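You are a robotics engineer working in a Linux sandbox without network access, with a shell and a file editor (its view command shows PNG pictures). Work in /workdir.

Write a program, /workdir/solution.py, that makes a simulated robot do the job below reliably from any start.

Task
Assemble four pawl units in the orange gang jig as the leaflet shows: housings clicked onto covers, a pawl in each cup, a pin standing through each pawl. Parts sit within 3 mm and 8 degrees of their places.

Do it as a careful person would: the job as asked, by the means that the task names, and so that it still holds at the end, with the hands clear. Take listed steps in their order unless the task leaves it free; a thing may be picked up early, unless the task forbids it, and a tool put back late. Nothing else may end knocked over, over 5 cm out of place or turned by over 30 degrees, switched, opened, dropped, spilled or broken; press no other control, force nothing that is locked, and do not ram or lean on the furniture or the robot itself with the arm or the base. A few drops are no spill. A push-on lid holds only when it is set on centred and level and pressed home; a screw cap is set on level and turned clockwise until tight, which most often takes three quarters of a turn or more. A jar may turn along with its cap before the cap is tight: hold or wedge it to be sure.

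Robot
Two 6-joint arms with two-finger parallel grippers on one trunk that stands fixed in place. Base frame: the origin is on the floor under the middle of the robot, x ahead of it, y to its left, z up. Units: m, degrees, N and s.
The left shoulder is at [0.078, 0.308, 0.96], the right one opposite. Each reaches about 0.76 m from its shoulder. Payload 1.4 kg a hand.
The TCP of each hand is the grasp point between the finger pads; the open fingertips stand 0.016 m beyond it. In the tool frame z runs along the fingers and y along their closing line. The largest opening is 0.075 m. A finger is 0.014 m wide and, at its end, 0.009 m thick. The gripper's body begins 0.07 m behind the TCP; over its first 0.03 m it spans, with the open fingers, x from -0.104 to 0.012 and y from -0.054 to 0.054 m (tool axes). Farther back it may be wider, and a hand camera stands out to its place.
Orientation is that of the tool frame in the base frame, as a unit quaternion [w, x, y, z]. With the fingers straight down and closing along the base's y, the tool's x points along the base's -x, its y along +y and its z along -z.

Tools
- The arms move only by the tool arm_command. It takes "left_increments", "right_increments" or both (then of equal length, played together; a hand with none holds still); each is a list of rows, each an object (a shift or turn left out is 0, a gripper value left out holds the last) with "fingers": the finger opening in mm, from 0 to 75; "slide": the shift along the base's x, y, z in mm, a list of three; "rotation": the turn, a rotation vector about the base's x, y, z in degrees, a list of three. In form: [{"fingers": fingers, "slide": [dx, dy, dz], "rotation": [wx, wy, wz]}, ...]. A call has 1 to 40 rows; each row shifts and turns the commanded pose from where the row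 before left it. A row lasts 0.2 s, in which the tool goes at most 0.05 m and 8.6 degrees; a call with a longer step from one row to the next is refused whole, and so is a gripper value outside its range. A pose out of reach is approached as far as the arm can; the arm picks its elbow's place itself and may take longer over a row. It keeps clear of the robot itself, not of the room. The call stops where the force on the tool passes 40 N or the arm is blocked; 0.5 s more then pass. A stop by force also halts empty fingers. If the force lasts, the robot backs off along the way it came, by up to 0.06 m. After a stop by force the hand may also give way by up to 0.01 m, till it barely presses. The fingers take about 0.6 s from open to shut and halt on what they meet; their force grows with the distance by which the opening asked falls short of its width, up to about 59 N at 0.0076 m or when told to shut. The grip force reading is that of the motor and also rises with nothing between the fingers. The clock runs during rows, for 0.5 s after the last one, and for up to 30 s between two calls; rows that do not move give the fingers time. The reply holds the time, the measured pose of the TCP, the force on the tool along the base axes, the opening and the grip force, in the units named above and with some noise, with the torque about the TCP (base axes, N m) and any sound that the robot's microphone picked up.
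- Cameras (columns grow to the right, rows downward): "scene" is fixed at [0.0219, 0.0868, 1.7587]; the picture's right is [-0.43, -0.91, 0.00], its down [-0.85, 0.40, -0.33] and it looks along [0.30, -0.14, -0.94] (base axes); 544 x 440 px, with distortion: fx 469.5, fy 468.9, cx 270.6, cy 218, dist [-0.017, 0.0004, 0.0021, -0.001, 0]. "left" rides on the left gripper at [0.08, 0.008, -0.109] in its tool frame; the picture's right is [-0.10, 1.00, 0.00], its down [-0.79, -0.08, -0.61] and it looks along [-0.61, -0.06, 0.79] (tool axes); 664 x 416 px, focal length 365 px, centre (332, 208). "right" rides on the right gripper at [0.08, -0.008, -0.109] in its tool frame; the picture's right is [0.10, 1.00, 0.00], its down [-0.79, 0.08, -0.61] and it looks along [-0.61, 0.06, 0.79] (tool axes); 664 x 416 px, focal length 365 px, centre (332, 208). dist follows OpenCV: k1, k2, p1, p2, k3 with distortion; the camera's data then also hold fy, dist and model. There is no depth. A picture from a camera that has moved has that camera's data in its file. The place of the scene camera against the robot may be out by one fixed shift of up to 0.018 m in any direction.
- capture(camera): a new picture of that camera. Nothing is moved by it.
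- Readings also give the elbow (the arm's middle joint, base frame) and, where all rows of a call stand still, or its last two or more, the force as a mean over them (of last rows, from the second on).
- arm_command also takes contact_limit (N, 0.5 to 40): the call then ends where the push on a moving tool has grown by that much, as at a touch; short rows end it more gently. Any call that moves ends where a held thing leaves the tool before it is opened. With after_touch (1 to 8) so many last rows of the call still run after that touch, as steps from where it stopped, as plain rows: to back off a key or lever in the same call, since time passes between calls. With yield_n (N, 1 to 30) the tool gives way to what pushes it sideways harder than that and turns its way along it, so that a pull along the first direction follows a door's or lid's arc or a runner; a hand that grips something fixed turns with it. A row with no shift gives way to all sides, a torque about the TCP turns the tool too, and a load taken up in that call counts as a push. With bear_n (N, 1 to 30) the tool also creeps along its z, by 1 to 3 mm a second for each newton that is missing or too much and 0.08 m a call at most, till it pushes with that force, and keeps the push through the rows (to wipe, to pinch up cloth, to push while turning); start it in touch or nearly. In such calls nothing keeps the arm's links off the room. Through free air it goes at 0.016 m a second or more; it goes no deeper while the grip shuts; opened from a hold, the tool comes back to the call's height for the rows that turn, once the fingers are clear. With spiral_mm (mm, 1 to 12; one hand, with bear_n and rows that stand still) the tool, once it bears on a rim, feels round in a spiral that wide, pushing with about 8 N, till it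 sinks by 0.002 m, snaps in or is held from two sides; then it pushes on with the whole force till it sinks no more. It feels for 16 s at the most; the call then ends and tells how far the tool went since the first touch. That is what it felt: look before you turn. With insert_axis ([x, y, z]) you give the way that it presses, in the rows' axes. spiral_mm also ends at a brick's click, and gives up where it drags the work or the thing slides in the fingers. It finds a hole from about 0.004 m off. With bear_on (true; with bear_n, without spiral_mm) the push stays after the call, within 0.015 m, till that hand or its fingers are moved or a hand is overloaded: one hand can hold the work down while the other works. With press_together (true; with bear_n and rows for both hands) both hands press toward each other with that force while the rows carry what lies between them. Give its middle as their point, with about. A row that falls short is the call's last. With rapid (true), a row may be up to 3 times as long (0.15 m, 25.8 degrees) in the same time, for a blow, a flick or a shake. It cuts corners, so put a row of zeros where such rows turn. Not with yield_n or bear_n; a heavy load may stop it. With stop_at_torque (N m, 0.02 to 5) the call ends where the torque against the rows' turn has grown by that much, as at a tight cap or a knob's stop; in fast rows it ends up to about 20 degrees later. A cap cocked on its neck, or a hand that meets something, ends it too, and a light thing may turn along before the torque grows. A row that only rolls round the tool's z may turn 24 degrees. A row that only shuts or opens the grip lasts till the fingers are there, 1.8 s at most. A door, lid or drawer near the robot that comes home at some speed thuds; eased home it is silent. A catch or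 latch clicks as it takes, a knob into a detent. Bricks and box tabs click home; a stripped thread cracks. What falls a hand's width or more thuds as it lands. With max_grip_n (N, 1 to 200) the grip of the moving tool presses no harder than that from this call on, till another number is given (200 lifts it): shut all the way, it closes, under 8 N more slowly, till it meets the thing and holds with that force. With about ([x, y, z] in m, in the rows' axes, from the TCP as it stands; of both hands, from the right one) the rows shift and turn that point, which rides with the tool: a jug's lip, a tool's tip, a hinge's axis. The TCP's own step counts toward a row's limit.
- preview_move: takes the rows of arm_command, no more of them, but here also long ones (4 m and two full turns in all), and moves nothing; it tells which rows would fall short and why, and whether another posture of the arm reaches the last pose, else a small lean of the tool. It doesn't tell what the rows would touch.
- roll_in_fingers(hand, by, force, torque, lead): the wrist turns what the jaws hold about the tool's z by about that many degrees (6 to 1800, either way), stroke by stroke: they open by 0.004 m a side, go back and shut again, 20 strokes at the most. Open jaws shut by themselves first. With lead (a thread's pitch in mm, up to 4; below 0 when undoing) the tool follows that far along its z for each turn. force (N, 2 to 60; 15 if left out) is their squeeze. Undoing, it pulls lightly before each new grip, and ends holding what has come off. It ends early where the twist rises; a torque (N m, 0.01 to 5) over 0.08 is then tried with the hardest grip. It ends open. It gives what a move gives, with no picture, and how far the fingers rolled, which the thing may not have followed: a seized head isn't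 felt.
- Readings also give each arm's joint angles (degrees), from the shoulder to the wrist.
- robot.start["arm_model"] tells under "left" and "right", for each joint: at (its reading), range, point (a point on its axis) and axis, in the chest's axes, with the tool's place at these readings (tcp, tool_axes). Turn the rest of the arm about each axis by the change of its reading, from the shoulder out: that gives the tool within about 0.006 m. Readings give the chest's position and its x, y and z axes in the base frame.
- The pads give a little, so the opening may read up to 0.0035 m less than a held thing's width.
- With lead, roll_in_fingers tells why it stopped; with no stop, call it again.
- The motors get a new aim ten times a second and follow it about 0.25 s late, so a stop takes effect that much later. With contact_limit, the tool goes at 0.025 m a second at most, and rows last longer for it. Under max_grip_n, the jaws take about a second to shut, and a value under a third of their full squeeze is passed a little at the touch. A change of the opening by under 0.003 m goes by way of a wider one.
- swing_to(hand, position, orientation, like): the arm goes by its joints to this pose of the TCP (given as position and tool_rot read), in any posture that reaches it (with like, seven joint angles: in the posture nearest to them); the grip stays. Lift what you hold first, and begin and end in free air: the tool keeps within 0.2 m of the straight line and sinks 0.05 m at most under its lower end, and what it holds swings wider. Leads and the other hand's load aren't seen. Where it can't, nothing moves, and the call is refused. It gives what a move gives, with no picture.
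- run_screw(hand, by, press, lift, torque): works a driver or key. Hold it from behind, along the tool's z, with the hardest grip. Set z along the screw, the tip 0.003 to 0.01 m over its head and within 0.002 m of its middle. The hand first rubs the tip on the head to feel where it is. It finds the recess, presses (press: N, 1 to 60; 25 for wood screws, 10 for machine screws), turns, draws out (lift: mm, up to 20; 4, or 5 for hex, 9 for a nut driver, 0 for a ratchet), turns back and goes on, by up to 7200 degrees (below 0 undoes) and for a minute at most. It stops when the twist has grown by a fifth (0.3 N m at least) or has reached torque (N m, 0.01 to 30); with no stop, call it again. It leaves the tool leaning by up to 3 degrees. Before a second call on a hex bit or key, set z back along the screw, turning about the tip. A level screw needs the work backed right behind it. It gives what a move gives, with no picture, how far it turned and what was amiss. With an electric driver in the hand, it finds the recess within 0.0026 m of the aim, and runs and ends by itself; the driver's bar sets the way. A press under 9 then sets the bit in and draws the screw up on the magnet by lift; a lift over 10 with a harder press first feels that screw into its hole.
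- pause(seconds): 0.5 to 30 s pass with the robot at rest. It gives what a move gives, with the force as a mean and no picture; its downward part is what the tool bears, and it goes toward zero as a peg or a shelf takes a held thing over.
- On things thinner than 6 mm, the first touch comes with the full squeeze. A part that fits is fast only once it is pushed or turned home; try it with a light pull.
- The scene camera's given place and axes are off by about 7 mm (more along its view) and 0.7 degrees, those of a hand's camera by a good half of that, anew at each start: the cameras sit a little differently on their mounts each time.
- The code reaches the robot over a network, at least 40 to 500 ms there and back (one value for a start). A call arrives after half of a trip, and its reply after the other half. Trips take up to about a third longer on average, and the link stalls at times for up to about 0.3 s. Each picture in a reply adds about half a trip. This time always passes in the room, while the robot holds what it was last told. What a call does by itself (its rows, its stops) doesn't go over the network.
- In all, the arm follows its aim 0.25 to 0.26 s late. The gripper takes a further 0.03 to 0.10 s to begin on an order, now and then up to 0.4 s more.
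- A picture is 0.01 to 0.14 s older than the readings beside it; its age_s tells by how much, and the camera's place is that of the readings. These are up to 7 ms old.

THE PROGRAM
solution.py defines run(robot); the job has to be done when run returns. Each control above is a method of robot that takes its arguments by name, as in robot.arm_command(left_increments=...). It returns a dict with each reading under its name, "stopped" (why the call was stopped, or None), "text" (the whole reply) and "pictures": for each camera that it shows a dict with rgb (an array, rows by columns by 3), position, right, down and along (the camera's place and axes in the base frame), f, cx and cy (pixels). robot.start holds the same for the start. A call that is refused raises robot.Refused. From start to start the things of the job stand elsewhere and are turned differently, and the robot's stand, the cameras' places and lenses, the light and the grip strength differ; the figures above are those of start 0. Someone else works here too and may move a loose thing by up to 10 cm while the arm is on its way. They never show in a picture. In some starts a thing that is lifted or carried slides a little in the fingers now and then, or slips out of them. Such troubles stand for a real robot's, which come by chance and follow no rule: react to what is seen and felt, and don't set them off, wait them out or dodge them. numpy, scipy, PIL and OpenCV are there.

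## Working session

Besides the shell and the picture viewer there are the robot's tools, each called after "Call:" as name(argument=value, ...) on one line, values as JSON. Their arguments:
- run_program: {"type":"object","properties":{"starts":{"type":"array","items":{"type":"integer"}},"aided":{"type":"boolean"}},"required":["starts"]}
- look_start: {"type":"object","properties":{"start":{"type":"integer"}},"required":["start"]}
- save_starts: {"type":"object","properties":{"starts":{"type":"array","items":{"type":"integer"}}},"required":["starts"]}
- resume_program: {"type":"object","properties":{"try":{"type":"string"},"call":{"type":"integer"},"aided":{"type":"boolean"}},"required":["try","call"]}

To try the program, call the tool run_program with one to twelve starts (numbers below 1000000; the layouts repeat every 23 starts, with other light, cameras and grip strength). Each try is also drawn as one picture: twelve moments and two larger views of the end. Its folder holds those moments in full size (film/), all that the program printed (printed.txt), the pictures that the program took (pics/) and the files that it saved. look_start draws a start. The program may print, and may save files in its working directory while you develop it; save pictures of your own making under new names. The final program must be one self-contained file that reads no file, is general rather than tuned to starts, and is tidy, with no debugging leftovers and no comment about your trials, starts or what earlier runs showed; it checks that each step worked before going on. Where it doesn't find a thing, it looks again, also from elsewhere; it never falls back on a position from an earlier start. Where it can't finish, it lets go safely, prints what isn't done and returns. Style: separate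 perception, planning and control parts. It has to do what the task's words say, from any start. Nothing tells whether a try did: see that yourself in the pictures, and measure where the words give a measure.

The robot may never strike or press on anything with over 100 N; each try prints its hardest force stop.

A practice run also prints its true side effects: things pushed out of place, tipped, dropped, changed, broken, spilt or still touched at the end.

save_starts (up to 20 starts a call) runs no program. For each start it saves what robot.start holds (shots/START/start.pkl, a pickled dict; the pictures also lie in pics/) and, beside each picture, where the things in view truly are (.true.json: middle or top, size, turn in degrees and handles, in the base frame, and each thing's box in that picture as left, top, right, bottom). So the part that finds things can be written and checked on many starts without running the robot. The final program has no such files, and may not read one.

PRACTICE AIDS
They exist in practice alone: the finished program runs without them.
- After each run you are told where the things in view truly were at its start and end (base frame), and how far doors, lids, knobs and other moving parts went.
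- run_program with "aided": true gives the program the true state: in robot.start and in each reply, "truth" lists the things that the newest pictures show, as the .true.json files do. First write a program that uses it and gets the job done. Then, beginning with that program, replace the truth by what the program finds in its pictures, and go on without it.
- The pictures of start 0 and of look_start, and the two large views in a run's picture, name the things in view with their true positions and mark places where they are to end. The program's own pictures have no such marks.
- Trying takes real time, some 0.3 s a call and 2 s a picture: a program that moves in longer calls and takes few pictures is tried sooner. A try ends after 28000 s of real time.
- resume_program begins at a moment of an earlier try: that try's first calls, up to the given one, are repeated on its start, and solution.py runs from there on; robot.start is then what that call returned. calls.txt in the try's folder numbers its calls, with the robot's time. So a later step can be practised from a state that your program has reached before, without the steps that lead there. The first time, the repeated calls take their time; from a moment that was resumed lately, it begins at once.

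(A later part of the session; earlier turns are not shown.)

```bash
cd /workdir; wc -l src/*.py; cat src/a_head.py src/b_shape.py src/c_models.py
```

```text
   123 src/a_head.py
   162 src/b_shape.py
   243 src/c_models.py
   489 src/d_track.py
   264 src/e_scene.py
   127 src/f_small.py
   457 src/g_plan.py
   202 src/h_arm.py
   122 src/i_job.py
   188 src/j_hands.py
   254 src/k_job.py
  2631 total
"""Assemble four pawl units in the orange gang jig.

The file has five parts: geometry, models, perception, planning and control.
Lengths are in millimetres. Poses are 4x4 matrices in the world frame, which is the robot's base
frame lifted to the table top. A twist is (shift, rotation vector) in the axes of its pose.
"""
import collections
import copy
import functools
import itertools

import cv2
import numpy as np
from scipy import ndimage
from scipy.sparse.csgraph import dijkstra
from scipy.spatial import ConvexHull
from scipy.spatial.transform import Rotation

DEG = np.pi / 180
AHEAD, LEFT, UP = np.eye(3)
SIDES = ("left", "right")


# ============================================================================
# Geometry
# ============================================================================

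def skew(v):
    return np.array([[0, -v[2], v[1]], [v[2], 0, -v[0]], [-v[1], v[0], 0]], float)


def unit(vectors):
    vectors = np.asarray(vectors, float)
    return vectors / np.maximum(np.linalg.norm(vectors, axis=-1, keepdims=True), 1e-12)


def turn(axis, angles):
    """Rotation matrices about a unit axis, for one angle in radians or for many."""
    k, angles = skew(axis), np.asarray(angles, float)[..., None, None]
    return np.eye(3) + np.sin(angles) * k + (1 - np.cos(angles)) * (k @ k)


def rot(vector):
    return turn(unit(vector), np.linalg.norm(vector))


def rotvec(frame):
    return Rotation.from_matrix(frame[..., :3, :3]).as_rotvec()


def orthogonal(matrix):
    u, _, vt = np.linalg.svd(matrix)
    return u @ vt


def angle_about(axis, u, v):
    """The turn about a unit axis that takes direction u to direction v."""
    return np.arctan2(np.cross(u, v) @ axis, np.sum(u * v, -1) - (u @ axis) * (v @ axis))


def pose(position=(0, 0, 0), rotation=np.eye(3)):
    result = np.zeros(np.broadcast_shapes(np.shape(position)[:-1], np.shape(rotation)[:-2]) + (4, 4))
    result[..., :3, :3], result[..., :3, 3], result[..., 3, 3] = rotation, position, 1
    return result


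def flat_pose(x, y, z, yaw=0.0):
    return pose((x, y, z), turn(UP, yaw * DEG))


def raised(frame, height):
    return pose(np.multiply.outer(height, UP)) @ frame


def inv(frame):
    back = np.swapaxes(frame[..., :3, :3], -1, -2)
    return pose(-(back @ frame[..., :3, 3:])[..., 0], back)


def apply(frame, points):
    """Carries points through one pose, or through each of many."""
    moved = np.asarray(points, float) @ np.swapaxes(frame[..., :3, :3], -1, -2)
    return moved + (frame[:3, 3] if frame.ndim == 2 else frame[..., None, :3, 3])


def from_twist(twist):
    return pose(twist[:3], rot(twist[3:]))


def to_twist(frame):
    return np.r_[frame[:3, 3], rotvec(frame)]


def adjoint(frame):
    """Carries a twist from the axes of `frame` into its parent's axes."""
    r = frame[:3, :3]
    return np.block([[r, skew(frame[:3, 3]) @ r], [np.zeros((3, 3)), r]])


def apart(first, second):
    """Distance in millimetres and angle in degrees between two poses."""
    twist = to_twist(inv(first) @ second)
    return np.linalg.norm(twist[:3]), np.linalg.norm(twist[3:]) / DEG


def yaw_of(frame):
    return np.arctan2(frame[1, 0] - frame[0, 1], frame[0, 0] + frame[1, 1]) / DEG


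def tilt_of(frame):
    return np.arccos(np.clip(frame[..., 2, 2], -1, 1)) / DEG


def spread(shift, angle):
    """Covariance of a twist from standard deviations in millimetres and degrees."""
    return np.diag(np.r_[np.broadcast_to(shift, 3), np.broadcast_to(angle, 3) * DEG] ** 2)


def grid(*axes):
    """All combinations of the given values, one to a row."""
    return np.array(list(itertools.product(*axes)), float)


# ============================================================================
# Models
# ============================================================================

def arc(x, y, radius, first, last, count):
    angles = np.linspace(first, last, count) * DEG
    return np.c_[x + radius * np.cos(angles), y + radius * np.sin(angles)]


def circle(x, y, radius, sides=24):
    return arc(x, y, radius, 0, 360, sides + 1)[:-1]


def box(x0, x1, y0, y1):
    return np.array([[x0, y0], [x1, y0], [x1, y1], [x0, y1]], float)


class Solid:
    """A counter-clockwise outline lofted from z0 to z1; a bore removes material instead.

    `rim` names the picture cue that marks its top edge, `side` the cue of its silhouette;
    `marked` limits both to so many of the outline's first sides.
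    """

    def __init__(self, outline, z0, z1, top=None, rim=None, side=None, bore=False, marked=None):
        top = outline if top is None else top
        self.low = np.c_[outline, np.full(len(outline), z0)]
        self.high = np.c_[top, np.broadcast_to(z1, len(top))]
        self.rim, self.side, self.bore, self.marked = rim, side, bore, marked

    def edges(self):
        """Yields (from, to, normal of one face, normal of the other, cue, is a rim)."""
        low, high = self.low, self.high
        low_next, high_next = np.roll(low, -1, 0), np.roll(high, -1, 0)
        faces = unit(np.cross(low_next + high_next - low - high, high + high_next - low - low_next))
        if self.bore:
            faces = -faces
        for i, face in enumerate(faces[:self.marked]):
            if self.rim or self.side:
                yield high[i], high_next[i], face, UP, self.rim or self.side, bool(self.rim)
            if self.side:
                yield low[i], low_next[i], face, -UP, self.side, False
                yield low[i], high[i], face, faces[i - 1], self.side, False

    def skin(self, spacing):
        """Points on the solid's side faces."""
        points = []
        for share in np.linspace(0, 1, int(np.ptp(np.r_[self.low, self.high][:, 2]) / spacing) + 2):
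            ring = self.low + share * (self.high - self.low)
            for start, end in zip(ring, np.roll(ring, -1, 0)):
                count = int(np.linalg.norm(end - start) / spacing) + 1
                points.append(np.linspace(start, end, count, endpoint=False))
        return np.vstack(points)


def thinned(points, spacing):
    return points[np.unique(np.round(points / spacing), axis=0, return_index=True)[1]]


class Shape:
    """A rigid model: a distance field for sight lines and clearance, and edges to find it by.

    Its silhouette doesn't show in front of a shape of the same `shade`.
    """

    def __init__(self, solids, voxel, spacing, shade=None):
        self.solids, self.voxel, self.spacing, self.shade = solids, voxel, spacing, shade
        self.corners = np.vstack([ring for s in solids if not s.bore for ring in (s.low, s.high)])
        self.low = self.corners.min(0) - 2 * voxel
        self.high = self.corners.max(0) + 2 * voxel
        self.middle = (self.low + self.high) / 2
        self.radius = np.linalg.norm(self.corners - self.middle, axis=1).max()
        self.skin = thinned(np.vstack([s.skin(2 * spacing) for s in solids if not s.bore]), 2 * spacing)
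        self.field = ndimage.distance_transform_edt(self._voxels() == 0, voxel).astype(np.float32)
        self._sample_edges()

    def _voxels(self):
        voxels = np.zeros(np.ceil((self.high - self.low) / self.voxel).astype(int)[::-1] + 1, np.uint8)
        for solid in self.solids:
            z0, z1 = solid.low[0, 2], solid.high[:, 2].min()
            for k, layer in enumerate(voxels):
                share = (self.low[2] + k * self.voxel - z0) / (z1 - z0)
                if -1e-6 <= share <= 1 + solid.bore * self.voxel / (z1 - z0):
                    outline = (solid.low + share * (solid.high - solid.low) - self.low)[:, :2]
                    cells = np.round(outline / self.voxel * 16).astype(np.int32)
                    cv2.fillPoly(layer, [cells], int(not solid.bore), shift=4)
        return voxels

    def _sample_edges(self):
        rows, cues = [], []
        for solid in self.solids:
            for start, end, first, second, cue, rim in solid.edges():
                length = np.linalg.norm(end - start)
                count = max(1, round(length / self.spacing))
                for share in (np.arange(count) + 0.5) / count:
                    rows.append(np.r_[start + share * (end - start), unit(end - start),
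                                      first, second, rim, length / count])
                    cues.append(cue)
        table = np.array(rows).reshape(-1, 14)
        beside = table[:, :3] + 1.6 * self.voxel * (table[:, 6:9] * (1, 1, 0) - 0.5 * UP)
        open_air = (table[:, 12] == 0) | (self.distance(beside) > 0)
        table, self.cues = table[open_air], np.array(cues)[open_air]
        self.points, self.tangents, self.first, self.second = np.split(table[:, :12], 4, axis=1)
        self.rim, self.length = table[:, 12] > 0, table[:, 13]

    def distance(self, points):
        """Distance of points from the shape, to about half a voxel; zero inside it."""
        cells = (points - self.low) / self.voxel
        near = np.clip(cells, 0, np.array(self.field.shape[::-1]) - 1)
        x, y, z = np.moveaxis((near + 0.5).astype(int), -1, 0)
        return np.hypot(self.field[z, y, x], np.linalg.norm(cells - near, axis=-1) * self.voxel)

    def bounds(self):
        return self.low, self.high

    def lumps(self):
        """The corners of each solid."""
        return [np.r_[solid.low, solid.high] for solid in self.solids if not solid.bore]

    def meets(self, eye, directions, far):
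        """The distances at which rays from `eye` meet the shape; `far` where they don't before that."""
        with np.errstate(divide="ignore", invalid="ignore"):
            a, b = ((corner - eye) / directions for corner in self.bounds())
        reach = np.maximum(np.minimum(a, b).max(1), 0)
        leave = np.minimum(np.maximum(a, b).min(1), far)
        rays, distances = np.nonzero(leave > reach)[0], far.copy()
        while len(rays):
            steps = np.minimum(reach[rays] + np.arange(6)[:, None] * self.voxel, leave[rays])
            free = self.distance(eye + steps[..., None] * directions[rays])
            distances[rays] = np.where(free == 0, steps, far[rays]).min(0)
            reach[rays] = steps[-1] + np.maximum(free[-1] - self.voxel, self.voxel)
            rays = rays[(free > 0).all(0) & (reach[rays] < leave[rays])]
        return distances


class Jaws(Shape):
    """The hand in its tool frame. It is modelled at one opening and stretched to any other."""

    GAP = 6.0
    stretch = 0.0

    def opened(self, width):
        jaws = copy.copy(self)
        jaws.stretch = (width - self.GAP) / 2
        jaws.points, jaws.skin = jaws.stretched(self.points), jaws.stretched(self.skin)
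        jaws.radius = self.radius + jaws.stretch
        return jaws

    def stretched(self, points):
        return points + np.sign(points) * LEFT * self.stretch

    def lumps(self):
        return [self.stretched(corners) for corners in super().lumps()]

    def distance(self, points):
        side = points[..., 1:2]
        return super().distance(points - np.sign(side) * np.minimum(np.abs(side), self.stretch) * LEFT)

    def bounds(self):
        return self.low - self.stretch * LEFT, self.high + self.stretch * LEFT


# The jig and the parts share their axes when assembled: x runs to the far, wavy edge, and the
# origin of a cover or housing lies on its post's axis, level with its lowest point.
PARTS = ("cover", "housing", "pawl", "pin")
PLATE = 15.9
STATIONS = ((52, -50), (52, 50), (-52, -50), (-52, 50))
SLOTS = (-66, -22, 22, 66)
RACK_FLOOR = 8
BOLT = (14, 82)
CUP = (-25.45, 16.97)
BODY_RADIUS = 29.03
LUGS = ((39.9, 32.0), (34.7, 32.0), (30.5, -32.0), (11.87, -32.0), (-23.4, -21.88))
WAVE = np.c_[[33.3, 35.8, 37.5, 38.9, 39.9, 40.6, 40.6, 40.3, 40.3, 40.9, 41.7, 43.1, 44.3, 44.0],
             [-29, -25.5, -21.4, -16.3, -10.2, -3.1, 4.1, 10.2, 16.3, 19.4, 21.9, 24.4, 27, 29]]
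PAWL_FLANK = np.array([(8.9, 1.5), (7.5, 2.4), (4.2, 4.2), (1.6, 5.7), (-1.8, 5.9), (-4.3, 7.55),
                       (-5.73, 7.5), (-5.0, 3.4), (-5.7, 1.75)])
PAWL_CORNERS = ((9.57, 0, 0), (-5.73, 7.5, 0), (-5.73, -7.5, 0))
PAWL_PLATE, PAWL_HEIGHT = 3.16, 9.52
PIN_LENGTH = 25.0
# The bench top (near right corner, far left corner) from the pin rack that is bolted to it.
BENCH = ((-300, -350), (410, 750))
# Where each part rests: covers and housings above the table, pawls and pins above the housing's origin.
SEATS = {"cover": PLATE + 1.5, "housing": PLATE + 20.8, "pawl": 9.3, "pin": 3.8}

# A way to hold a part: the tool's pose in the part's axes as the fingers begin to close and once they
# have squared it up, the width between the pads, and a point of the part that they centre.
Grasp = collections.namedtuple("Grasp", "pose settled width pinch cost")

# Sections of a finger as it shows in pictures: z, back, front, and the inner and outer face beyond half the opening.
FINGER = ((-60, -80, 6.45, 5.1, 25), (-52.9, -72.1, 6.45, 5.1, 25),
          (-10.2, -27.9, 5.9, 0.54, 7.54), (16, -6.3, 6, 0, 2.7))


def finger_solids(sections, opening):
    for sign in (1, -1):
        rings = [box(back, front, *sorted(sign * (opening / 2 + np.array(faces))))
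                 for _, back, front, *faces in sections]
        for k in range(len(rings) - 1):
            yield Solid(rings[k], sections[k][0], sections[k + 1][0], rings[k + 1],
                        side="finger" if k else None)


def hand_shape():
    palm = Solid(box(-104, 12, -29, 29), -75, -57)
    return Jaws([*finger_solids(FINGER, Jaws.GAP), palm], 0.8, 1.5, "dark")


def jig_shape():
    solids = [Solid(box(-101.85, 101.85, -99.9, 99.9), 0, PLATE - 0.7, rim="orange")]
    upright = functools.partial(Solid, z0=PLATE - 0.7, side="on orange")
    solids += [upright(circle(x, y, 3.8, 16), z1=PLATE + 0.8) for x, y in grid((-94, 94), (-92, 92))]
    for x, y in STATIONS:
        solids += [
            upright(circle(x, y, 12.8), z1=PLATE + 14),
            upright(box(x + 13.3, x + 20.75, y - 11.7, y + 11.7), z1=PLATE + 13.4),
            upright(circle(x - 27.67, y + 18.44, 3.08, 12), z1=PLATE + 19.7, rim="white"),
            Solid(circle(x, y, 8.58), PLATE + 14, PLATE + 29.6, side="any"),
            Solid(circle(x, y, 8.58), PLATE + 29.6, PLATE + 34.8, circle(x, y, 5.3), rim="white")]
        for guide in ((x + 21.17, y + 32.2), (x + 21.17, y - 32.2)):
            solids += [
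                upright(circle(*guide, 2.41, 12), z1=PLATE + 22.4),
                Solid(circle(*guide, 2.41, 12), PLATE + 22.4, PLATE + 27.9, circle(*guide, 0.5, 12),
                      side="any")]
    return Shape(solids, 0.9, 1.5)


def bolted_strip():
    bolts = [Solid(circle(BOLT[0], y, 4, 16), 7.2, 8.6, side="dark") for y in (-BOLT[1], BOLT[1])]
    return [Solid(box(-19.87, 19.87, -87.93, 87.93), 0, 7.2, rim="blue"), *bolts]


def strip_shape():
    solids = bolted_strip() + [Solid(box(-19.3, 19.3, -87.3, 87.3), 7, 8)]
    for y in SLOTS:
        solids += [Solid(circle(0, y, 4.5, 16), 8, 16, side="any"), Solid(circle(0, y, 1.2, 8), 16, 20)]
    return Shape(solids, 0.5, 1.5)


def rack_shape():
    solids = bolted_strip() + [Solid(box(-8, 8, -80, 80), 7.2, 16.8, rim="any")]
    solids += [Solid(circle(0, y, 2.25, 12), RACK_FLOOR, 16.8, rim="blue", bore=True) for y in SLOTS]
    return Shape(solids, 0.5, 1.5)


def leaflet_shape():
    """The stand, with the origin in the middle of its front foot."""
    foot = Solid(np.roll(box(0, 30, -210, 210), 2, 0), 0, 1, rim="white", marked=3)
    return Shape([Solid(box(8, 193, -202, 202), 0, 267, box(92, 101, -202, 202)), foot], 4, 8)


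def lug_solids(places, z0, z1, around=(0, 0), side=None):
    for x, y in places:
        outward = unit((0, y) if x > 0 else np.subtract((x, y), around))
        heading = np.arctan2(outward[1], outward[0]) / DEG
        end = arc(x, y, 2.3, heading - 90, heading + 90, 7)
        yield Solid(np.vstack([end[0] - 3.2 * outward, end, end[-1] - 3.2 * outward]), z0, z1, rim="white", side=side)
        yield Solid(circle(x, y, 0.86, 6), z0, z1, rim="white", bore=True)


def shell_solids(z0, z1, lip_z0, lip_heights):
    """The plate that cover and housing share, and its wavy edge."""
    heights = np.interp(WAVE[:, 1], np.linspace(-29, 29, 5), lip_heights)
    yield Solid(np.vstack([arc(0, 0, BODY_RADIUS - 1, 90, 270, 25), WAVE * (1, 0.965) - (1.5, 0)]), z0, z1)
    yield Solid(np.vstack([WAVE, WAVE[::-1] - (2, 0)]), lip_z0, np.r_[heights, heights[::-1]],
                rim="white", marked=len(WAVE) - 1)


def wall_outline(left_end, right_end):
    outer, inner = (np.vstack([[(left_end, r)], arc(0, 0, r, 90, 270, 25), [(right_end, -r)]])
                    for r in (BODY_RADIUS, BODY_RADIUS - 1.5))
    return np.vstack([outer, inner[::-1]])


def cover_shape():
    return Shape([*shell_solids(11.5, 13.7, 13.5, (15.6, 16.7, 17.0, 16.6, 17.8)),
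                  Solid(wall_outline(44, 33), 11.5, 18.4, rim="white", marked=26),
                  *lug_solids((*LUGS, (-20.07, 25.07)), 15.3, 18.3),
                  Solid(circle(0, 0, 9.65), 11, 13.7, rim="white", bore=True)], 0.5, 1.2, "pale")


def housing_shape():
    return Shape([*shell_solids(0, 7.5, 0, (8.9, 8.2, 8.0, 8.25, 7.4)),
                  Solid(wall_outline(25, 25), 0, 7.95, rim="white", marked=26),
                  *lug_solids(LUGS, 0, 2.95),
                  *lug_solids(((-21.84, 30.37), (-37.4, 23.88), (-36.75, 9.05)), 7.4, 14.35, CUP, "neutral"),
                  Solid(circle(0, 0, 11.22), 7, 34.35, rim="white"),
                  Solid(circle(*CUP, 12.25), 6.5, 15.3, rim="white", side="neutral"),
                  Solid(circle(0, 0, 9.77), 0, 34.35, rim="white", bore=True),
                  Solid(circle(*CUP, 10.81), 9.3, 15.3, rim="white", bore=True),
                  Solid(circle(*CUP, 1.5, 12), 0, 9.3, rim="white", bore=True)], 0.5, 1.2, "pale")


def pawl_shape():
    """The pawl stands on its flat side, with the broad lobe along x."""
    outline = np.vstack([[(9.57, 0)], PAWL_FLANK, [(-5.93, 0)], PAWL_FLANK[::-1] * (1, -1)])
    return Shape([Solid(outline, 0, PAWL_PLATE, side="grey"),
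                  Solid(circle(0, 0, 3.8, 20), PAWL_PLATE, PAWL_HEIGHT, side="grey")], 0.25, 0.7, "dark")


def pin_shape():
    shank = circle(0, 0, 1.48, 12)
    return Shape([Solid(circle(0, 0, 0.6, 12), 0, 2.5, shank, side="pale"),
                  Solid(shank, 2.5, PIN_LENGTH - 2, side="pale"),
                  Solid(circle(0, 0, 2.46, 16), PIN_LENGTH - 2, PIN_LENGTH, side="pale")], 0.25, 0.8, "pale")


SHAPES = {"hand": hand_shape, "jig": jig_shape, "strip": strip_shape, "rack": rack_shape,
          "leaflet": leaflet_shape, "cover": cover_shape, "housing": housing_shape,
          "pawl": pawl_shape, "pin": pin_shape}


@functools.cache
def shape_of(kind):
    return SHAPES[kind]()


class Chain:
    """The nominal kinematics of one arm: a slewing joint, three pitch joints, yaw and roll."""

    def __init__(self, start, side):
        model = start["arm_model"][side]
        used = np.linalg.norm(model["axis"], axis=1) > 0.5
        chest = pose(1000 * np.array(start["chest position"]), orthogonal(np.transpose(start["chest axes"])))
        self.home = np.array(model["at"])[used] * DEG
        self.limits = np.array(model["range"])[used].T * DEG
        self.points = apply(chest, 1000 * np.array(model["point"])[used])
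        self.axes = unit(np.array(model["axis"])[used] @ chest[:3, :3].T)
        self.tool = chest @ pose(1000 * np.array(model["tcp"]), orthogonal(np.transpose(model["tool_axes"])))
        self.wrist = self.points[4] + self.axes[4] * ((self.points[5] - self.points[4]) @ self.axes[4])

    def motions(self, joints):
        """How each link has moved from its home pose, for one posture or for many."""
        motion, result = np.eye(4), []
        for axis, point, angle in zip(self.axes, self.points, np.moveaxis(joints - self.home, -1, 0)):
            rotation = turn(axis, angle)
            motion = motion @ pose(point - rotation @ point, rotation)
            result.append(motion)
        return result

    def forward(self, joints):
        return self.motions(joints)[-1] @ self.tool

    def screws(self, joints):
        """A point on each joint's axis, and the axis."""
        motions = self.motions(joints)
        return (np.array([apply(m, point) for m, point in zip(motions, self.points)]),
                np.array([m[:3, :3] @ axis for m, axis in zip(motions, self.axes)]))

    def jacobian(self, joints, point=(0, 0, 0)):
        """How a point of the tool shifts and how the tool turns with each joint, in the base's axes."""
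        points, axes = self.screws(joints)
        return np.c_[np.cross(axes, apply(self.forward(joints), point) - points), axes].T

    def fitted(self, tool, angles):
        """The posture that best agrees with rounded readings of the tool's pose and of the joints."""
        guess, weights = self.forward(angles), np.repeat([DEG, 1], 3)
        misses = np.r_[(tool - guess)[:3, 3], rotvec(tool @ inv(guess))]
        rows = self.jacobian(angles) * weights[:, None]
        return angles + np.linalg.solve(rows.T @ rows + np.eye(6), rows.T @ (misses * weights))

    def inverse(self, tool):
        """The posture for one tool pose or for many; not a number where it is out of reach."""
        slew, pitch, _, _, yaw, roll = self.axes
        base, shoulder, elbow, hand = self.points[:4]
        motion = tool @ inv(self.tool)
        q1 = angle_about(slew, self.wrist - base, motion[..., :3, :3] @ self.wrist + motion[..., :3, 3] - base)
        back = turn(slew, -q1)
        motion = pose(base - back @ base, back) @ motion
        rotation = motion[..., :3, :3]
        pointing = rotation @ roll
        q5 = (np.arcsin(np.clip(pointing @ pitch, -1, 1)) - np.arcsin(roll @ pitch)) \
            * np.sign(np.cross(yaw, roll) @ pitch)
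        total = angle_about(pitch, turn(yaw, q5) @ roll, pointing)
        rest = turn(yaw, -q5) @ turn(pitch, -total) @ rotation
        q6 = angle_about(roll, yaw, rest @ yaw)
        reach = rotation @ self.wrist + motion[..., :3, 3] - turn(pitch, total) @ (self.wrist - hand) - shoulder
        upper, fore = elbow - shoulder, hand - elbow
        cosine = (np.sum(reach ** 2, -1) - upper @ upper - fore @ fore) \
            / (2 * np.linalg.norm(upper) * np.linalg.norm(fore))
        q3 = np.arccos(np.where(np.abs(cosine) <= 1, cosine, np.nan)) - angle_about(pitch, upper, fore)
        q2 = angle_about(pitch, upper + turn(pitch, q3) @ fore, reach)
        joints = self.home + np.stack([q1, q2, q3, total - q2 - q3, q5, q6], -1)
        return (joints + np.pi) % (2 * np.pi) - np.pi

    def posture(self, tool):
        """The posture for one tool pose, with the model's rounding errors worked out."""
        return self.inverse(tool @ inv(self.forward(self.inverse(tool))) @ tool)

    def slack(self, joints):
        """Degrees from the nearest joint limit or the stretched elbow; negative if unreachable."""
        gaps = np.minimum(joints - self.limits[0], self.limits[1] - joints) / DEG
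        gaps[..., 2] = (gaps[..., 2] - 8) / 2
        return np.nan_to_num(gaps.min(-1), nan=-90)

    def loads(self, joints):
        """The torque that the links' weight puts on each joint, roughly, in newton metres."""
        points, axes = self.screws(joints)
        masses = ((1, (points[1] + points[2]) / 2, 1.2), (2, (points[2] + points[3]) / 2, 1.0),
                  (3, points[4], 0.45), (4, points[5], 0.4),
                  (5, apply(self.forward(joints), (-40, 0, -90)), 0.7))
        return sum((np.arange(6) <= link) * (np.cross(centre - points, -0.00981 * mass * UP) * axes).sum(1)
                   for link, centre, mass in masses)
```

```bash
cd /workdir; cat src/d_track.py
```

```text
# ============================================================================
# Perception
# ============================================================================

# Weights of red, green and blue; the least of their sums falls off toward the outside of each kind of edge.
CUES = {"white": [(0.1, 0.45, 0.45)], "orange": [(1, 0, 0)], "blue": [(0, 0, 1)], "dark": [(-0.2, -0.4, -0.4)],
        "grey": [(0.5, 0, -1), (-1, 0, 0.5)], "on orange": [(-1, 0, 0)], "any": [(0.33, 0.33, 0.33)],
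        "neutral": [(1, 0, -1), (-1, 0, 1)], "pale": [(1, 0, 0), (0, 0, 1)],
        "finger": [(1, -0.7, -0.7), (-0.6, 0, 0.2)]}


class Values:
    """Estimated numbers."""

    def __init__(self, values):
        self.values = np.array(values, float)
        self.size = self.values.size

    def nudge(self, change):
        self.values = self.values + change.reshape(self.values.shape)


class Placed:
    """Something with an estimated pose."""

    size = 6

    def __init__(self, frame):
        self.pose = frame

    def nudge(self, change):
        self.pose = self.pose @ from_twist(change)


class Body(Placed):
    """A thing of known shape. While a hand carries it, its pose is given in that camera's axes.

    A `loose` one may be moved by others, a `buried` one is out of sight, and `misses` counts the
    latest pictures in a row that should have shown it and did not.
    """

    buried, misses = False, 0

    def __init__(self, kind, frame, carrier=None):
        super().__init__(frame)
        self.kind, self.shape, self.carrier, self.loose = kind, shape_of(kind), carrier, kind in PARTS

    @property
    def small(self):
        return self.shape.radius < 20

    @property
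    def least_share(self):
        """How much of its outline a picture must bear out to show it; a pin's shank is often too faint."""
        return 0.4 if self.loose and self.kind != "pin" else 0.24

    @property
    def middle(self):
        return apply(self.pose, self.shape.middle)


class Belief:
    """One joint Gaussian over the errors of all that is estimated."""

    def __init__(self):
        self.nodes, self.cov = [], np.zeros((0, 0))

    def span(self, *nodes):
        starts = dict(zip(self.nodes, np.cumsum([0] + [node.size for node in self.nodes])))
        return np.concatenate([starts[node] + np.arange(node.size) for node in nodes])

    def of(self, *nodes):
        span = self.span(*nodes)
        return self.cov[np.ix_(span, span)]

    def tie(self, node, noise, parents=()):
        """Makes a node's error the sum of noise and of its parents' errors, each through a matrix."""
        if node not in self.nodes:
            self.nodes.append(node)
            self.cov = np.pad(self.cov, (0, node.size))
        rows, own = np.zeros((node.size, len(self.cov))), self.span(node)
        for parent, matrix in parents:
            rows[:, self.span(parent)] += matrix
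        cross = rows @ self.cov
        self.cov[own], self.cov[:, own] = cross, cross.T
        self.cov[np.ix_(own, own)] = cross @ rows.T + noise

    def loosen(self, node, noise):
        self.tie(node, noise, [(node, np.eye(node.size))])

    def fade(self, node, kept, deviations):
        """Forgets all but a share of what is known of each of a node's values."""
        node.values = node.values * kept.reshape(node.values.shape)
        self.tie(node, np.diag(np.square(deviations) * (1 - kept ** 2)), [(node, np.diag(kept))])

    def drop(self, node):
        own = self.span(node)
        self.cov = np.delete(np.delete(self.cov, own, 0), own, 1)
        self.nodes.remove(node)

    def update(self, nodes, information, pull):
        """Takes in a measurement of some nodes, given in information form."""
        span = self.span(*nodes)
        gain = self.cov[:, span] @ np.linalg.inv(np.eye(len(span)) + information @ self.of(*nodes))
        self.cov = self.cov - gain @ information @ self.cov[span]
        self.cov = (self.cov + self.cov.T) / 2
        nudge_all(self.nodes, gain @ pull)

    def measure(self, nodes, rows, residuals, deviations):
        weighted = np.transpose(rows) / np.square(deviations)
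        self.update(nodes, weighted @ rows, weighted @ residuals)


def nudge_all(nodes, change):
    for node, part in zip(nodes, np.split(change, np.cumsum([node.size for node in nodes]))):
        node.nudge(part)


def camera_pose(picture):
    return pose(1000 * np.asarray(picture["position"], float),
                orthogonal(np.c_[picture["right"], picture["down"], picture["along"]]))


def tool_pose(reply, side):
    return pose(1000 * np.asarray(reply[side + "_position"], float),
                Rotation.from_quat(np.roll(reply[side + "_tool_rot"], -1)).as_matrix())


def joint_angles(reply, side):
    return np.delete(reply[side + "_joint angles"], 2) * DEG


class Rig:
    """Where a hand and its camera truly are, given what the motors read.

    Each link is off its motor by an offset, a sag under load, a share of the gear's play and a
    remainder that wanders as the arm moves. Every picture refines these, and also the `bloom`:
    by how many pixels this camera shows each kind of edge too far out and, last, by how many
    millimetres the fingers are wider open than they read.
    """

    PLAY = 0.145 * DEG
    WANDER = np.array([0.08, 0.1, 0.1, 0.15, 0.15, 0.15]) * DEG

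    def __init__(self, belief, start, side):
        self.belief, self.side, self.chain = belief, side, Chain(start, side)
        self.outward = np.sign(self.chain.points[0, 1])
        self.mount = inv(tool_pose(start, side)) @ camera_pose(start["pictures"][side])
        self.hand = Body("hand", inv(self.mount), side)
        self.errors = Values([np.zeros(6), np.zeros(6), (1, 0, 0, 0, 0.7, 0.7), np.zeros(6)])
        self.table, self.bloom = Values([740.0]), Values(np.zeros(len(CUES) + 1))
        self.angles, self.play = joint_angles(start, side), np.zeros(6)
        self.joints = self.chain.fitted(tool_pose(start, side), self.angles)
        self.held, self.grasp, self.sureness = None, None, 0.0
        deviations = np.r_[np.full(6, 2 * DEG), np.full(6, 0.3 * DEG), np.full(6, 0.3), self.WANDER]
        belief.tie(self.errors, np.diag(deviations ** 2))
        belief.tie(self.table, np.diag([12.0 ** 2]))
        belief.tie(self.bloom, 0.35 ** 2 * np.eye(self.bloom.size))
        lever = adjoint(self.mount)
        belief.tie(self.hand, lever @ spread(4.5, 0.4) @ lever.T)
        self.open_to(1000 * start[side + "_width"])

    def open_to(self, width):
        self.width, self.hand.shape = width, shape_of("hand").opened(width)

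    def read(self, reply):
        self.angles = joint_angles(reply, self.side)
        self.follow(tool_pose(reply, self.side))
        self.open_to(1000 * reply[self.side + "_width"])

    def follow(self, read_tool):
        joints = self.chain.fitted(read_tool, self.angles)
        travel = np.abs(joints - self.joints) / DEG
        self.joints, self.play = joints, self.play_at(joints)
        self.unsettle(np.exp(-travel / 3 - np.linalg.norm(travel) / 40))

    def unsettle(self, kept):
        """Forgets all but a share of what is known of the wandering remainder."""
        self.belief.fade(self.errors, np.r_[np.ones(18), np.broadcast_to(kept, 6)], np.tile(self.WANDER, 4))

    def play_at(self, joints):
        return np.clip(self.play - (joints - self.joints), -self.PLAY, self.PLAY)

    def causes(self, joints):
        return np.array([np.ones(6), self.chain.loads(joints), self.play_at(joints), np.ones(6)])

    def links(self, joints):
        return joints + (self.errors.values * self.causes(joints)).sum(0)

    def tool(self, joints=None):
        return raised(self.chain.forward(self.links(self.joints if joints is None else joints)),
                      -self.table.values[0])

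    def camera(self):
        return self.tool() @ inv(self.hand.pose)

    def camera_parents(self):
        """How the camera's pose hangs on what is estimated."""
        links = self.links(self.joints)
        points, axes = self.chain.screws(links)
        to_camera = adjoint(self.hand.pose @ inv(self.chain.forward(links)))
        by_link = to_camera @ np.c_[np.cross(points, axes), axes].T
        return [(self.errors, np.hstack([by_link * cause for cause in self.causes(self.joints)])),
                (self.table, -to_camera[:, 2:3]), (self.hand, -adjoint(self.hand.pose))]

    def rough_postures(self, tools):
        """What the motors would read with the hand at many poses, to within a degree."""
        return self.chain.inverse(raised(tools, self.table.values[0])) + self.joints - self.links(self.joints)

    def rough_tools(self, postures):
        return raised(self.chain.forward(postures - self.joints + self.links(self.joints)), -self.table.values[0])

    def within_limits(self, tools):
        """Poses near the given ones that keep the joints off their limits; not a number beyond the arm's length."""
        low, high = self.chain.limits
        return self.rough_tools(np.clip(self.rough_postures(tools), low + 2.5 * DEG, high - 2.5 * DEG))

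    def posture(self, tool):
        """What the motors will read once the hand has gone from here to this pose."""
        links, joints = self.chain.posture(raised(tool, self.table.values[0])), self.joints
        for _ in range(12):
            joints = joints + links - self.links(joints)
        return joints


def sample(image, pixels):
    pixels = np.asarray(pixels, np.float32)
    return cv2.remap(image, pixels[..., 0], pixels[..., 1], cv2.INTER_LINEAR, borderMode=cv2.BORDER_REPLICATE)


def ramp(values, low, high):
    return np.clip((values - low) / (high - low), 0, 1)


def surroundings(image):
    """An image with its small dark spots filled in."""
    return cv2.morphologyEx(image, cv2.MORPH_CLOSE, np.ones((55, 55), np.uint8))


class View(Placed):
    """One picture of a hand's camera, with that camera's estimated pose."""

    def __init__(self, picture, rig):
        super().__init__(rig.camera())
        self.rig, self.rgb = rig, np.asarray(picture["rgb"], np.float32)
        self.focal = float(picture["f"])
        self.centre = np.array([picture["cx"], picture["cy"]], float) - 0.5
        self.limit = np.array([self.rgb.shape[1] - 1, 0.76 * self.rgb.shape[0]])
        self.clear = np.ones(self.rgb.shape[:2], bool)
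        self.images, self.scores = {}, {}

    def pixels(self, points):
        """Projects points that are given in the camera's axes."""
        return points[..., :2] / np.maximum(points[..., 2:], 1) * self.focal + self.centre

    def project(self, points):
        return self.pixels(apply(inv(self.pose), points))

    def inside(self, pixels, margin=0):
        """Whether pixels lie in the part of the picture that the palm leaves free."""
        return np.all((pixels >= margin) & (pixels <= self.limit - margin), axis=-1)

    def shows(self, pixels):
        column, row = np.moveaxis(np.clip(pixels, 0, self.limit).astype(int), -1, 0)
        return self.inside(pixels, 2) & self.clear[row, column]

    def to_camera(self, body):
        return body.pose if body.carrier else inv(self.pose) @ body.pose

    def mask_out(self, bodies):
        """Notes which pixels the hand and its load cover."""
        covered = np.zeros(self.rgb.shape[:2], np.uint8)
        for body in bodies:
            for corners in body.shape.lumps():
                outline = np.clip(self.pixels(apply(body.pose, corners)), -3000, 3000)
                cv2.fillConvexPoly(covered, cv2.convexHull(np.round(outline).astype(np.int32)), 1)
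        self.clear = cv2.dilate(covered, np.ones((9, 9), np.uint8)) == 0

    def cue(self, name, blur=0):
        """A grey picture in which the named material is brighter than what lies around it."""
        if (name, blur) not in self.images:
            self.images[name, blur] = cv2.GaussianBlur(self.cue(name), (0, 0), blur) if blur \
                else np.min([self.rgb @ weights for weights in np.float32(CUES[name])], axis=0)
        return self.images[name, blur]

    def material(self, name):
        """A picture that steps up by about one where the named material begins."""
        if (name, "material") not in self.images:
            colours = cv2.GaussianBlur(self.rgb, (0, 0), 0.7) + 4
            red, green, blue = np.moveaxis(colours, -1, 0)
            if name == "orange":
                image = ramp(red / green, 1.25, 1.5) * ramp(red, 35, 60)
            elif name == "white":
                image = np.log(np.maximum(colours.min(-1), 50))
            elif name == "blue":
                table = (green > 1.2 * red) & (blue > 0.95 * green) & (blue < 1.4 * green) & (green > 40)
                cast = np.median((blue / green)[table]) if table.any() else 1.15
                image = ramp(blue / green / cast, 1.08, 1.22) * ramp(blue, 45, 70)
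            else:
                tint = np.clip(np.maximum(blue - 0.75 * red, red - 1.2 * blue), 0, 120)
                teal = np.log(green / red)
                teal -= np.median(teal[~self.clear])
                table = surroundings(teal)
                image = np.maximum(ramp(tint / (surroundings(tint) + 1), 0.36, 0.22),
                                   ramp(table, 0.08, 0.14) * ramp(teal / np.maximum(table, 0.1), 0.45, 0.25))
                image *= ramp(red / blue, 1.9, 1.6) * ramp(blue, 150, 115)
            self.images[name, "material"] = image.astype(np.float32)
        return self.images[name, "material"]


def first_met(view, points, bodies, beyond=False):
    """The number of the first body on the sight line to each point (in the camera's axes), or past it; else -1."""
    rays, met = unit(points), np.full(len(points), -1)
    far = np.linalg.norm(points, axis=1) + 500 * beyond
    for number, body in enumerate(bodies):
        frame = view.to_camera(body)
        middle, back = apply(frame, body.shape.middle), inv(frame)
        near = np.nonzero(middle @ middle - (rays @ middle) ** 2 < body.shape.radius ** 2)[0]
        if len(near):
            distances = body.shape.meets(back[:3, 3], rays[near] @ back[:3, :3].T, far[near])
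            met[near[distances < far[near]]], far[near] = number, distances
    return met


class Edges:
    """The edge samples of one body that a view shows, about one to three pixels."""

    def __init__(self, view, body, others):
        self.view, self.body = view, body
        shape, frame = body.shape, view.to_camera(body)
        back = frame[:3, :3].T
        points, first, second = apply(frame, shape.points), shape.first @ back, shape.second @ back
        facing_first, facing_second = (first * points).sum(1) < 0, (second * points).sum(1) < 0
        across = np.cross(unit(points), shape.tangents @ back)
        extent = np.linalg.norm(across, axis=1) * shape.length * view.focal / np.maximum(points[:, 2], 1)
        usable = np.where(shape.rim, facing_second, facing_first != facing_second)
        usable &= (points[:, 2] > 15) & view.inside(view.pixels(points), 4)
        index = np.nonzero(usable)[0]
        index = index[np.diff(np.r_[0, np.cumsum(extent[index])] // (1.5 if body.small else 3)) > 0]
        points, rim, across = points[index], shape.rim[index, None], unit(across[index])
        flank = np.where(rim, shape.first[index] * (1, 1, 0) @ back, first[index] + second[index])
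        across *= np.sign((across * flank).sum(1))[:, None]
        lift = 1.3 * shape.voxel
        outer = points + lift * np.where(rim, unit(flank) / 2 + second[index], across)
        keep = first_met(view, outer - lift / 2 * unit(points), [body]) < 0
        keep[keep] = first_met(view, outer[keep] - 1.5 * unit(points[keep]), others) < 0
        if shape.shade:
            beside, outline = points + np.maximum(1.5 * lift, 0.004 * points[:, 2:]) * across, keep & ~rim[:, 0]
            unlike = np.array([other.shape.shade != shape.shade for other in (body, *others)] + [True])
            keep[outline] = unlike[first_met(view, beside[outline], (body, *others), beyond=True)]
        if keep.any() and not body.carrier:
            keep[keep] = view.shows(view.pixels(points[keep]))
        self.index, self.across = index[keep], across[keep] @ back.T
        self.extent = np.maximum(extent[self.index], 1.5 if body.small else 3)
        self.cues = shape.cues[self.index]
        self.project()

    def project(self):
        """Projects the samples anew; `rows` gives their shift in pixels per twist of the body and bloom."""
        view, shape, frame = self.view, self.body.shape, self.view.to_camera(self.body)
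        rotation = frame[:3, :3]
        local = shape.points[self.index]
        points = apply(frame, local)
        self.pixels, self.depth = view.pixels(points), points[:, 2]
        along = view.pixels(points + 0.1 * shape.tangents[self.index] @ rotation.T) - self.pixels
        outward = view.pixels(points + 0.1 * self.across @ rotation.T) - self.pixels
        normals = unit(along[:, ::-1] * (1, -1))
        self.normals = normals * np.where((normals * outward).sum(1) < 0, -1, 1)[:, None]
        scaled = self.normals * view.focal / points[:, 2:]
        by_point = np.c_[scaled, -(scaled * points[:, :2]).sum(1) / self.depth] @ rotation
        self.rows = np.c_[by_point, np.cross(local, by_point), self.cues[:, None] == np.array(list(CUES)),
                          (self.cues == "finger") * np.sign(local[:, 1]) * by_point[:, 1] / 2]
        self.pixels += (self.rows[:, 6:] @ view.rig.bloom.values)[:, None] * self.normals

    def greys(self, pixels, blur=0):
        """Each sample's cue at a row of pixels."""
        greys = np.zeros(pixels.shape[:2], np.float32)
        for cue in set(self.cues):
            greys[self.cues == cue] = sample(self.view.cue(cue, blur), pixels[self.cues == cue])
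        return greys

    def slide(self, deviation):
        """Offsets along the normals after the one shift of the whole outline that suits the picture best."""
        steps = np.linspace(-3, 3, 2 * int(min(2 * deviation, 16)) + 1) * deviation
        shifts = grid(steps, steps)
        gain = np.median(self.depth) / self.depth
        blur = 1 if deviation < 10 else 2
        pixels = self.pixels[:, None] + gain[:, None, None] * shifts
        inner, outer = (self.greys(pixels + k * blur * self.normals[:, None], blur) for k in (-1.5, 1.5))
        step = np.clip(8 * (inner - outer) / (np.abs(inner) + np.abs(outer) + 50), -1, 1)
        step[self.cues == "any"] = np.abs(step[self.cues == "any"]) / 2
        merit = self.extent @ step / self.extent.sum() - 0.012 * (shifts ** 2).sum(1) / deviation ** 2
        return gain * (self.normals @ shifts[merit.argmax()]), np.full(len(gain), ramp(merit.max(), 0.1, 0.5))

    def search(self, reach):
        """Offset in pixels along the normal, and strength, of the likeliest edge at each sample."""
        reach = np.broadcast_to(reach, len(self.index))[:, None]
        half = int(2 * reach.max()) + 6
        offsets = np.arange(-half, half + 1) * 0.5
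        line = self.pixels[:, None] + offsets[:, None] * self.normals[:, None]
        sideways = (self.normals[:, ::-1] * (1, -1) * np.minimum(self.extent / 3, 1.5)[:, None])[:, None]
        profile = sum(self.greys(line + k * sideways) for k in (-1, 0, 1)) / 3
        slope = -2 * ndimage.gaussian_filter1d(profile, 1.2, axis=1, order=1)
        slope[self.cues == "any"] = np.abs(slope[self.cues == "any"])
        contrast = slope / (np.abs(ndimage.gaussian_filter1d(profile, 3, axis=1)) + 25)
        peak = (slope >= np.roll(slope, 1, 1)) & (slope > np.roll(slope, -1, 1)) & (np.abs(offsets) <= reach)
        merit = (peak & self.view.inside(line, 1)) * np.sqrt(np.clip(contrast, 0, 0.4)) \
            * np.exp(-(offsets / reach) ** 2)
        rows, best = np.arange(len(line)), np.clip(merit.argmax(1), 1, 2 * half - 1)
        before, at, after = (slope[rows, best + k] for k in (-1, 0, 1))
        fine = np.clip((before - after) / np.minimum(before - 2 * at + after, -1e-6) / 2, -1, 1)
        return offsets[best] + fine / 2, ramp(contrast[rows, best], 0.025, 0.095) * (merit[rows, best] > 0)

    def agreement(self):
        """The length of edge, in pixels, that the picture bears out, and the length that it should."""
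        offsets, strength = self.search(2.0)
        return np.array([np.minimum(1, 2 * strength) * np.exp(-(offsets / 1.2) ** 2) @ self.extent,
                         self.extent.sum()])


class Fit:
    """Trial poses for views and bodies, under which the bodies' edges lie on the pictures'.

    `shares` tells for each body how much of its visible edge was found, `lengths` how long that edge is.
    """

    REACHES = (9, 7, 5, 3.5, 2.5, 2, 2)

    def __init__(self, scene, views, bodies, first_guess=()):
        self.belief = scene.belief
        self.nodes = [*views, *bodies, *dict.fromkeys(view.rig.bloom for view in views)]
        self.prior = self.belief.of(*self.nodes)
        self.state = np.r_[first_guess, np.zeros(len(self.prior) - len(first_guess))]
        self.information, self.pull = np.zeros_like(self.prior), np.zeros(len(self.prior))
        saved, edges = [dict(vars(node)) for node in self.nodes], []
        nudge_all(self.nodes, self.state)
        for step, reach in enumerate(self.REACHES):
            if step in (0, 3):
                edges = [Edges(view, body, scene.others(view, body)) for view in views for body in bodies]
                edges = [edge for edge in edges if len(edge.index) >= 6]
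            self._solve([self._measure(edge, reach, slide=step == 0) for edge in edges], reach)
            self._restore(saved)
            nudge_all(self.nodes, self.state)
            for edge in edges:
                edge.project()
        totals = {body: sum((e.agreement() for e in edges if e.body is body), np.zeros(2)) for body in bodies}
        self.lengths = {body: length for body, (_, length) in totals.items()}
        self.shares = {body: found / max(length, 1) for body, (found, length) in totals.items()}
        self.poses = {body: body.pose for body in bodies}
        self._restore(saved)

    def _restore(self, saved):
        for node, fields in zip(self.nodes, saved):
            vars(node).update(fields)

    def _measure(self, edges, reach, slide):
        starts = dict(zip(self.nodes, np.cumsum([0] + [node.size for node in self.nodes])))
        bloom = edges.view.rig.bloom
        link = np.zeros((6 + bloom.size, len(self.state)))
        link[:6, starts[edges.body] + np.arange(6)] = np.eye(6)
        link[6:, starts[bloom] + np.arange(bloom.size)] = np.eye(bloom.size)
        if not edges.body.carrier:
            link[:6, starts[edges.view] + np.arange(6)] = -adjoint(inv(edges.view.to_camera(edges.body)))
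        deviations = np.sqrt(np.abs((edges.rows @ (link @ self.prior @ link.T) * edges.rows).sum(1)))
        typical = np.percentile(deviations, 70)
        offsets, strength = edges.slide(min(typical, 20)) if slide and typical > 2 \
            else edges.search(np.clip(3 * deviations, 2.5, max(reach, 2.5)))
        weights = strength * edges.extent / 3 / max(1.0, edges.extent.sum() / 600) ** 0.5
        pixel = np.median(edges.depth) / edges.view.focal
        slop = np.diag(np.r_[[pixel] * 3, [pixel / edges.body.shape.radius] * 3, np.ones(bloom.size)] ** 2) / 16
        return link, edges.rows, offsets + edges.rows @ link @ self.state, weights, slop, slide and typical > 2

    def _solve(self, measurements, reach):
        """Robust least squares; `slop` keeps any one outline from counting as exact."""
        for scale in reach * np.array([0.6, 0.4, 0.3, 0.25]):
            self.information, self.pull = np.zeros_like(self.prior), np.zeros(len(self.prior))
            for link, rows, offsets, weights, slop, slid in measurements:
                misfit = (offsets - rows @ link @ self.state) / scale * (not slid)
                weighted = rows.T * (weights / (1 + misfit ** 2) ** 2 / max(0.5, reach / 4) ** 2)
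                soft = link.T @ np.linalg.inv(np.eye(len(link)) + weighted @ rows @ slop * (100 if slid else 1))
                self.information += soft @ weighted @ rows @ link
                self.pull += soft @ weighted @ offsets
            self.state = self.prior @ np.linalg.solve(np.eye(len(self.state)) + self.information @ self.prior,
                                                      self.pull)

    def commit(self):
        self.belief.update(self.nodes, self.information, self.pull)
```

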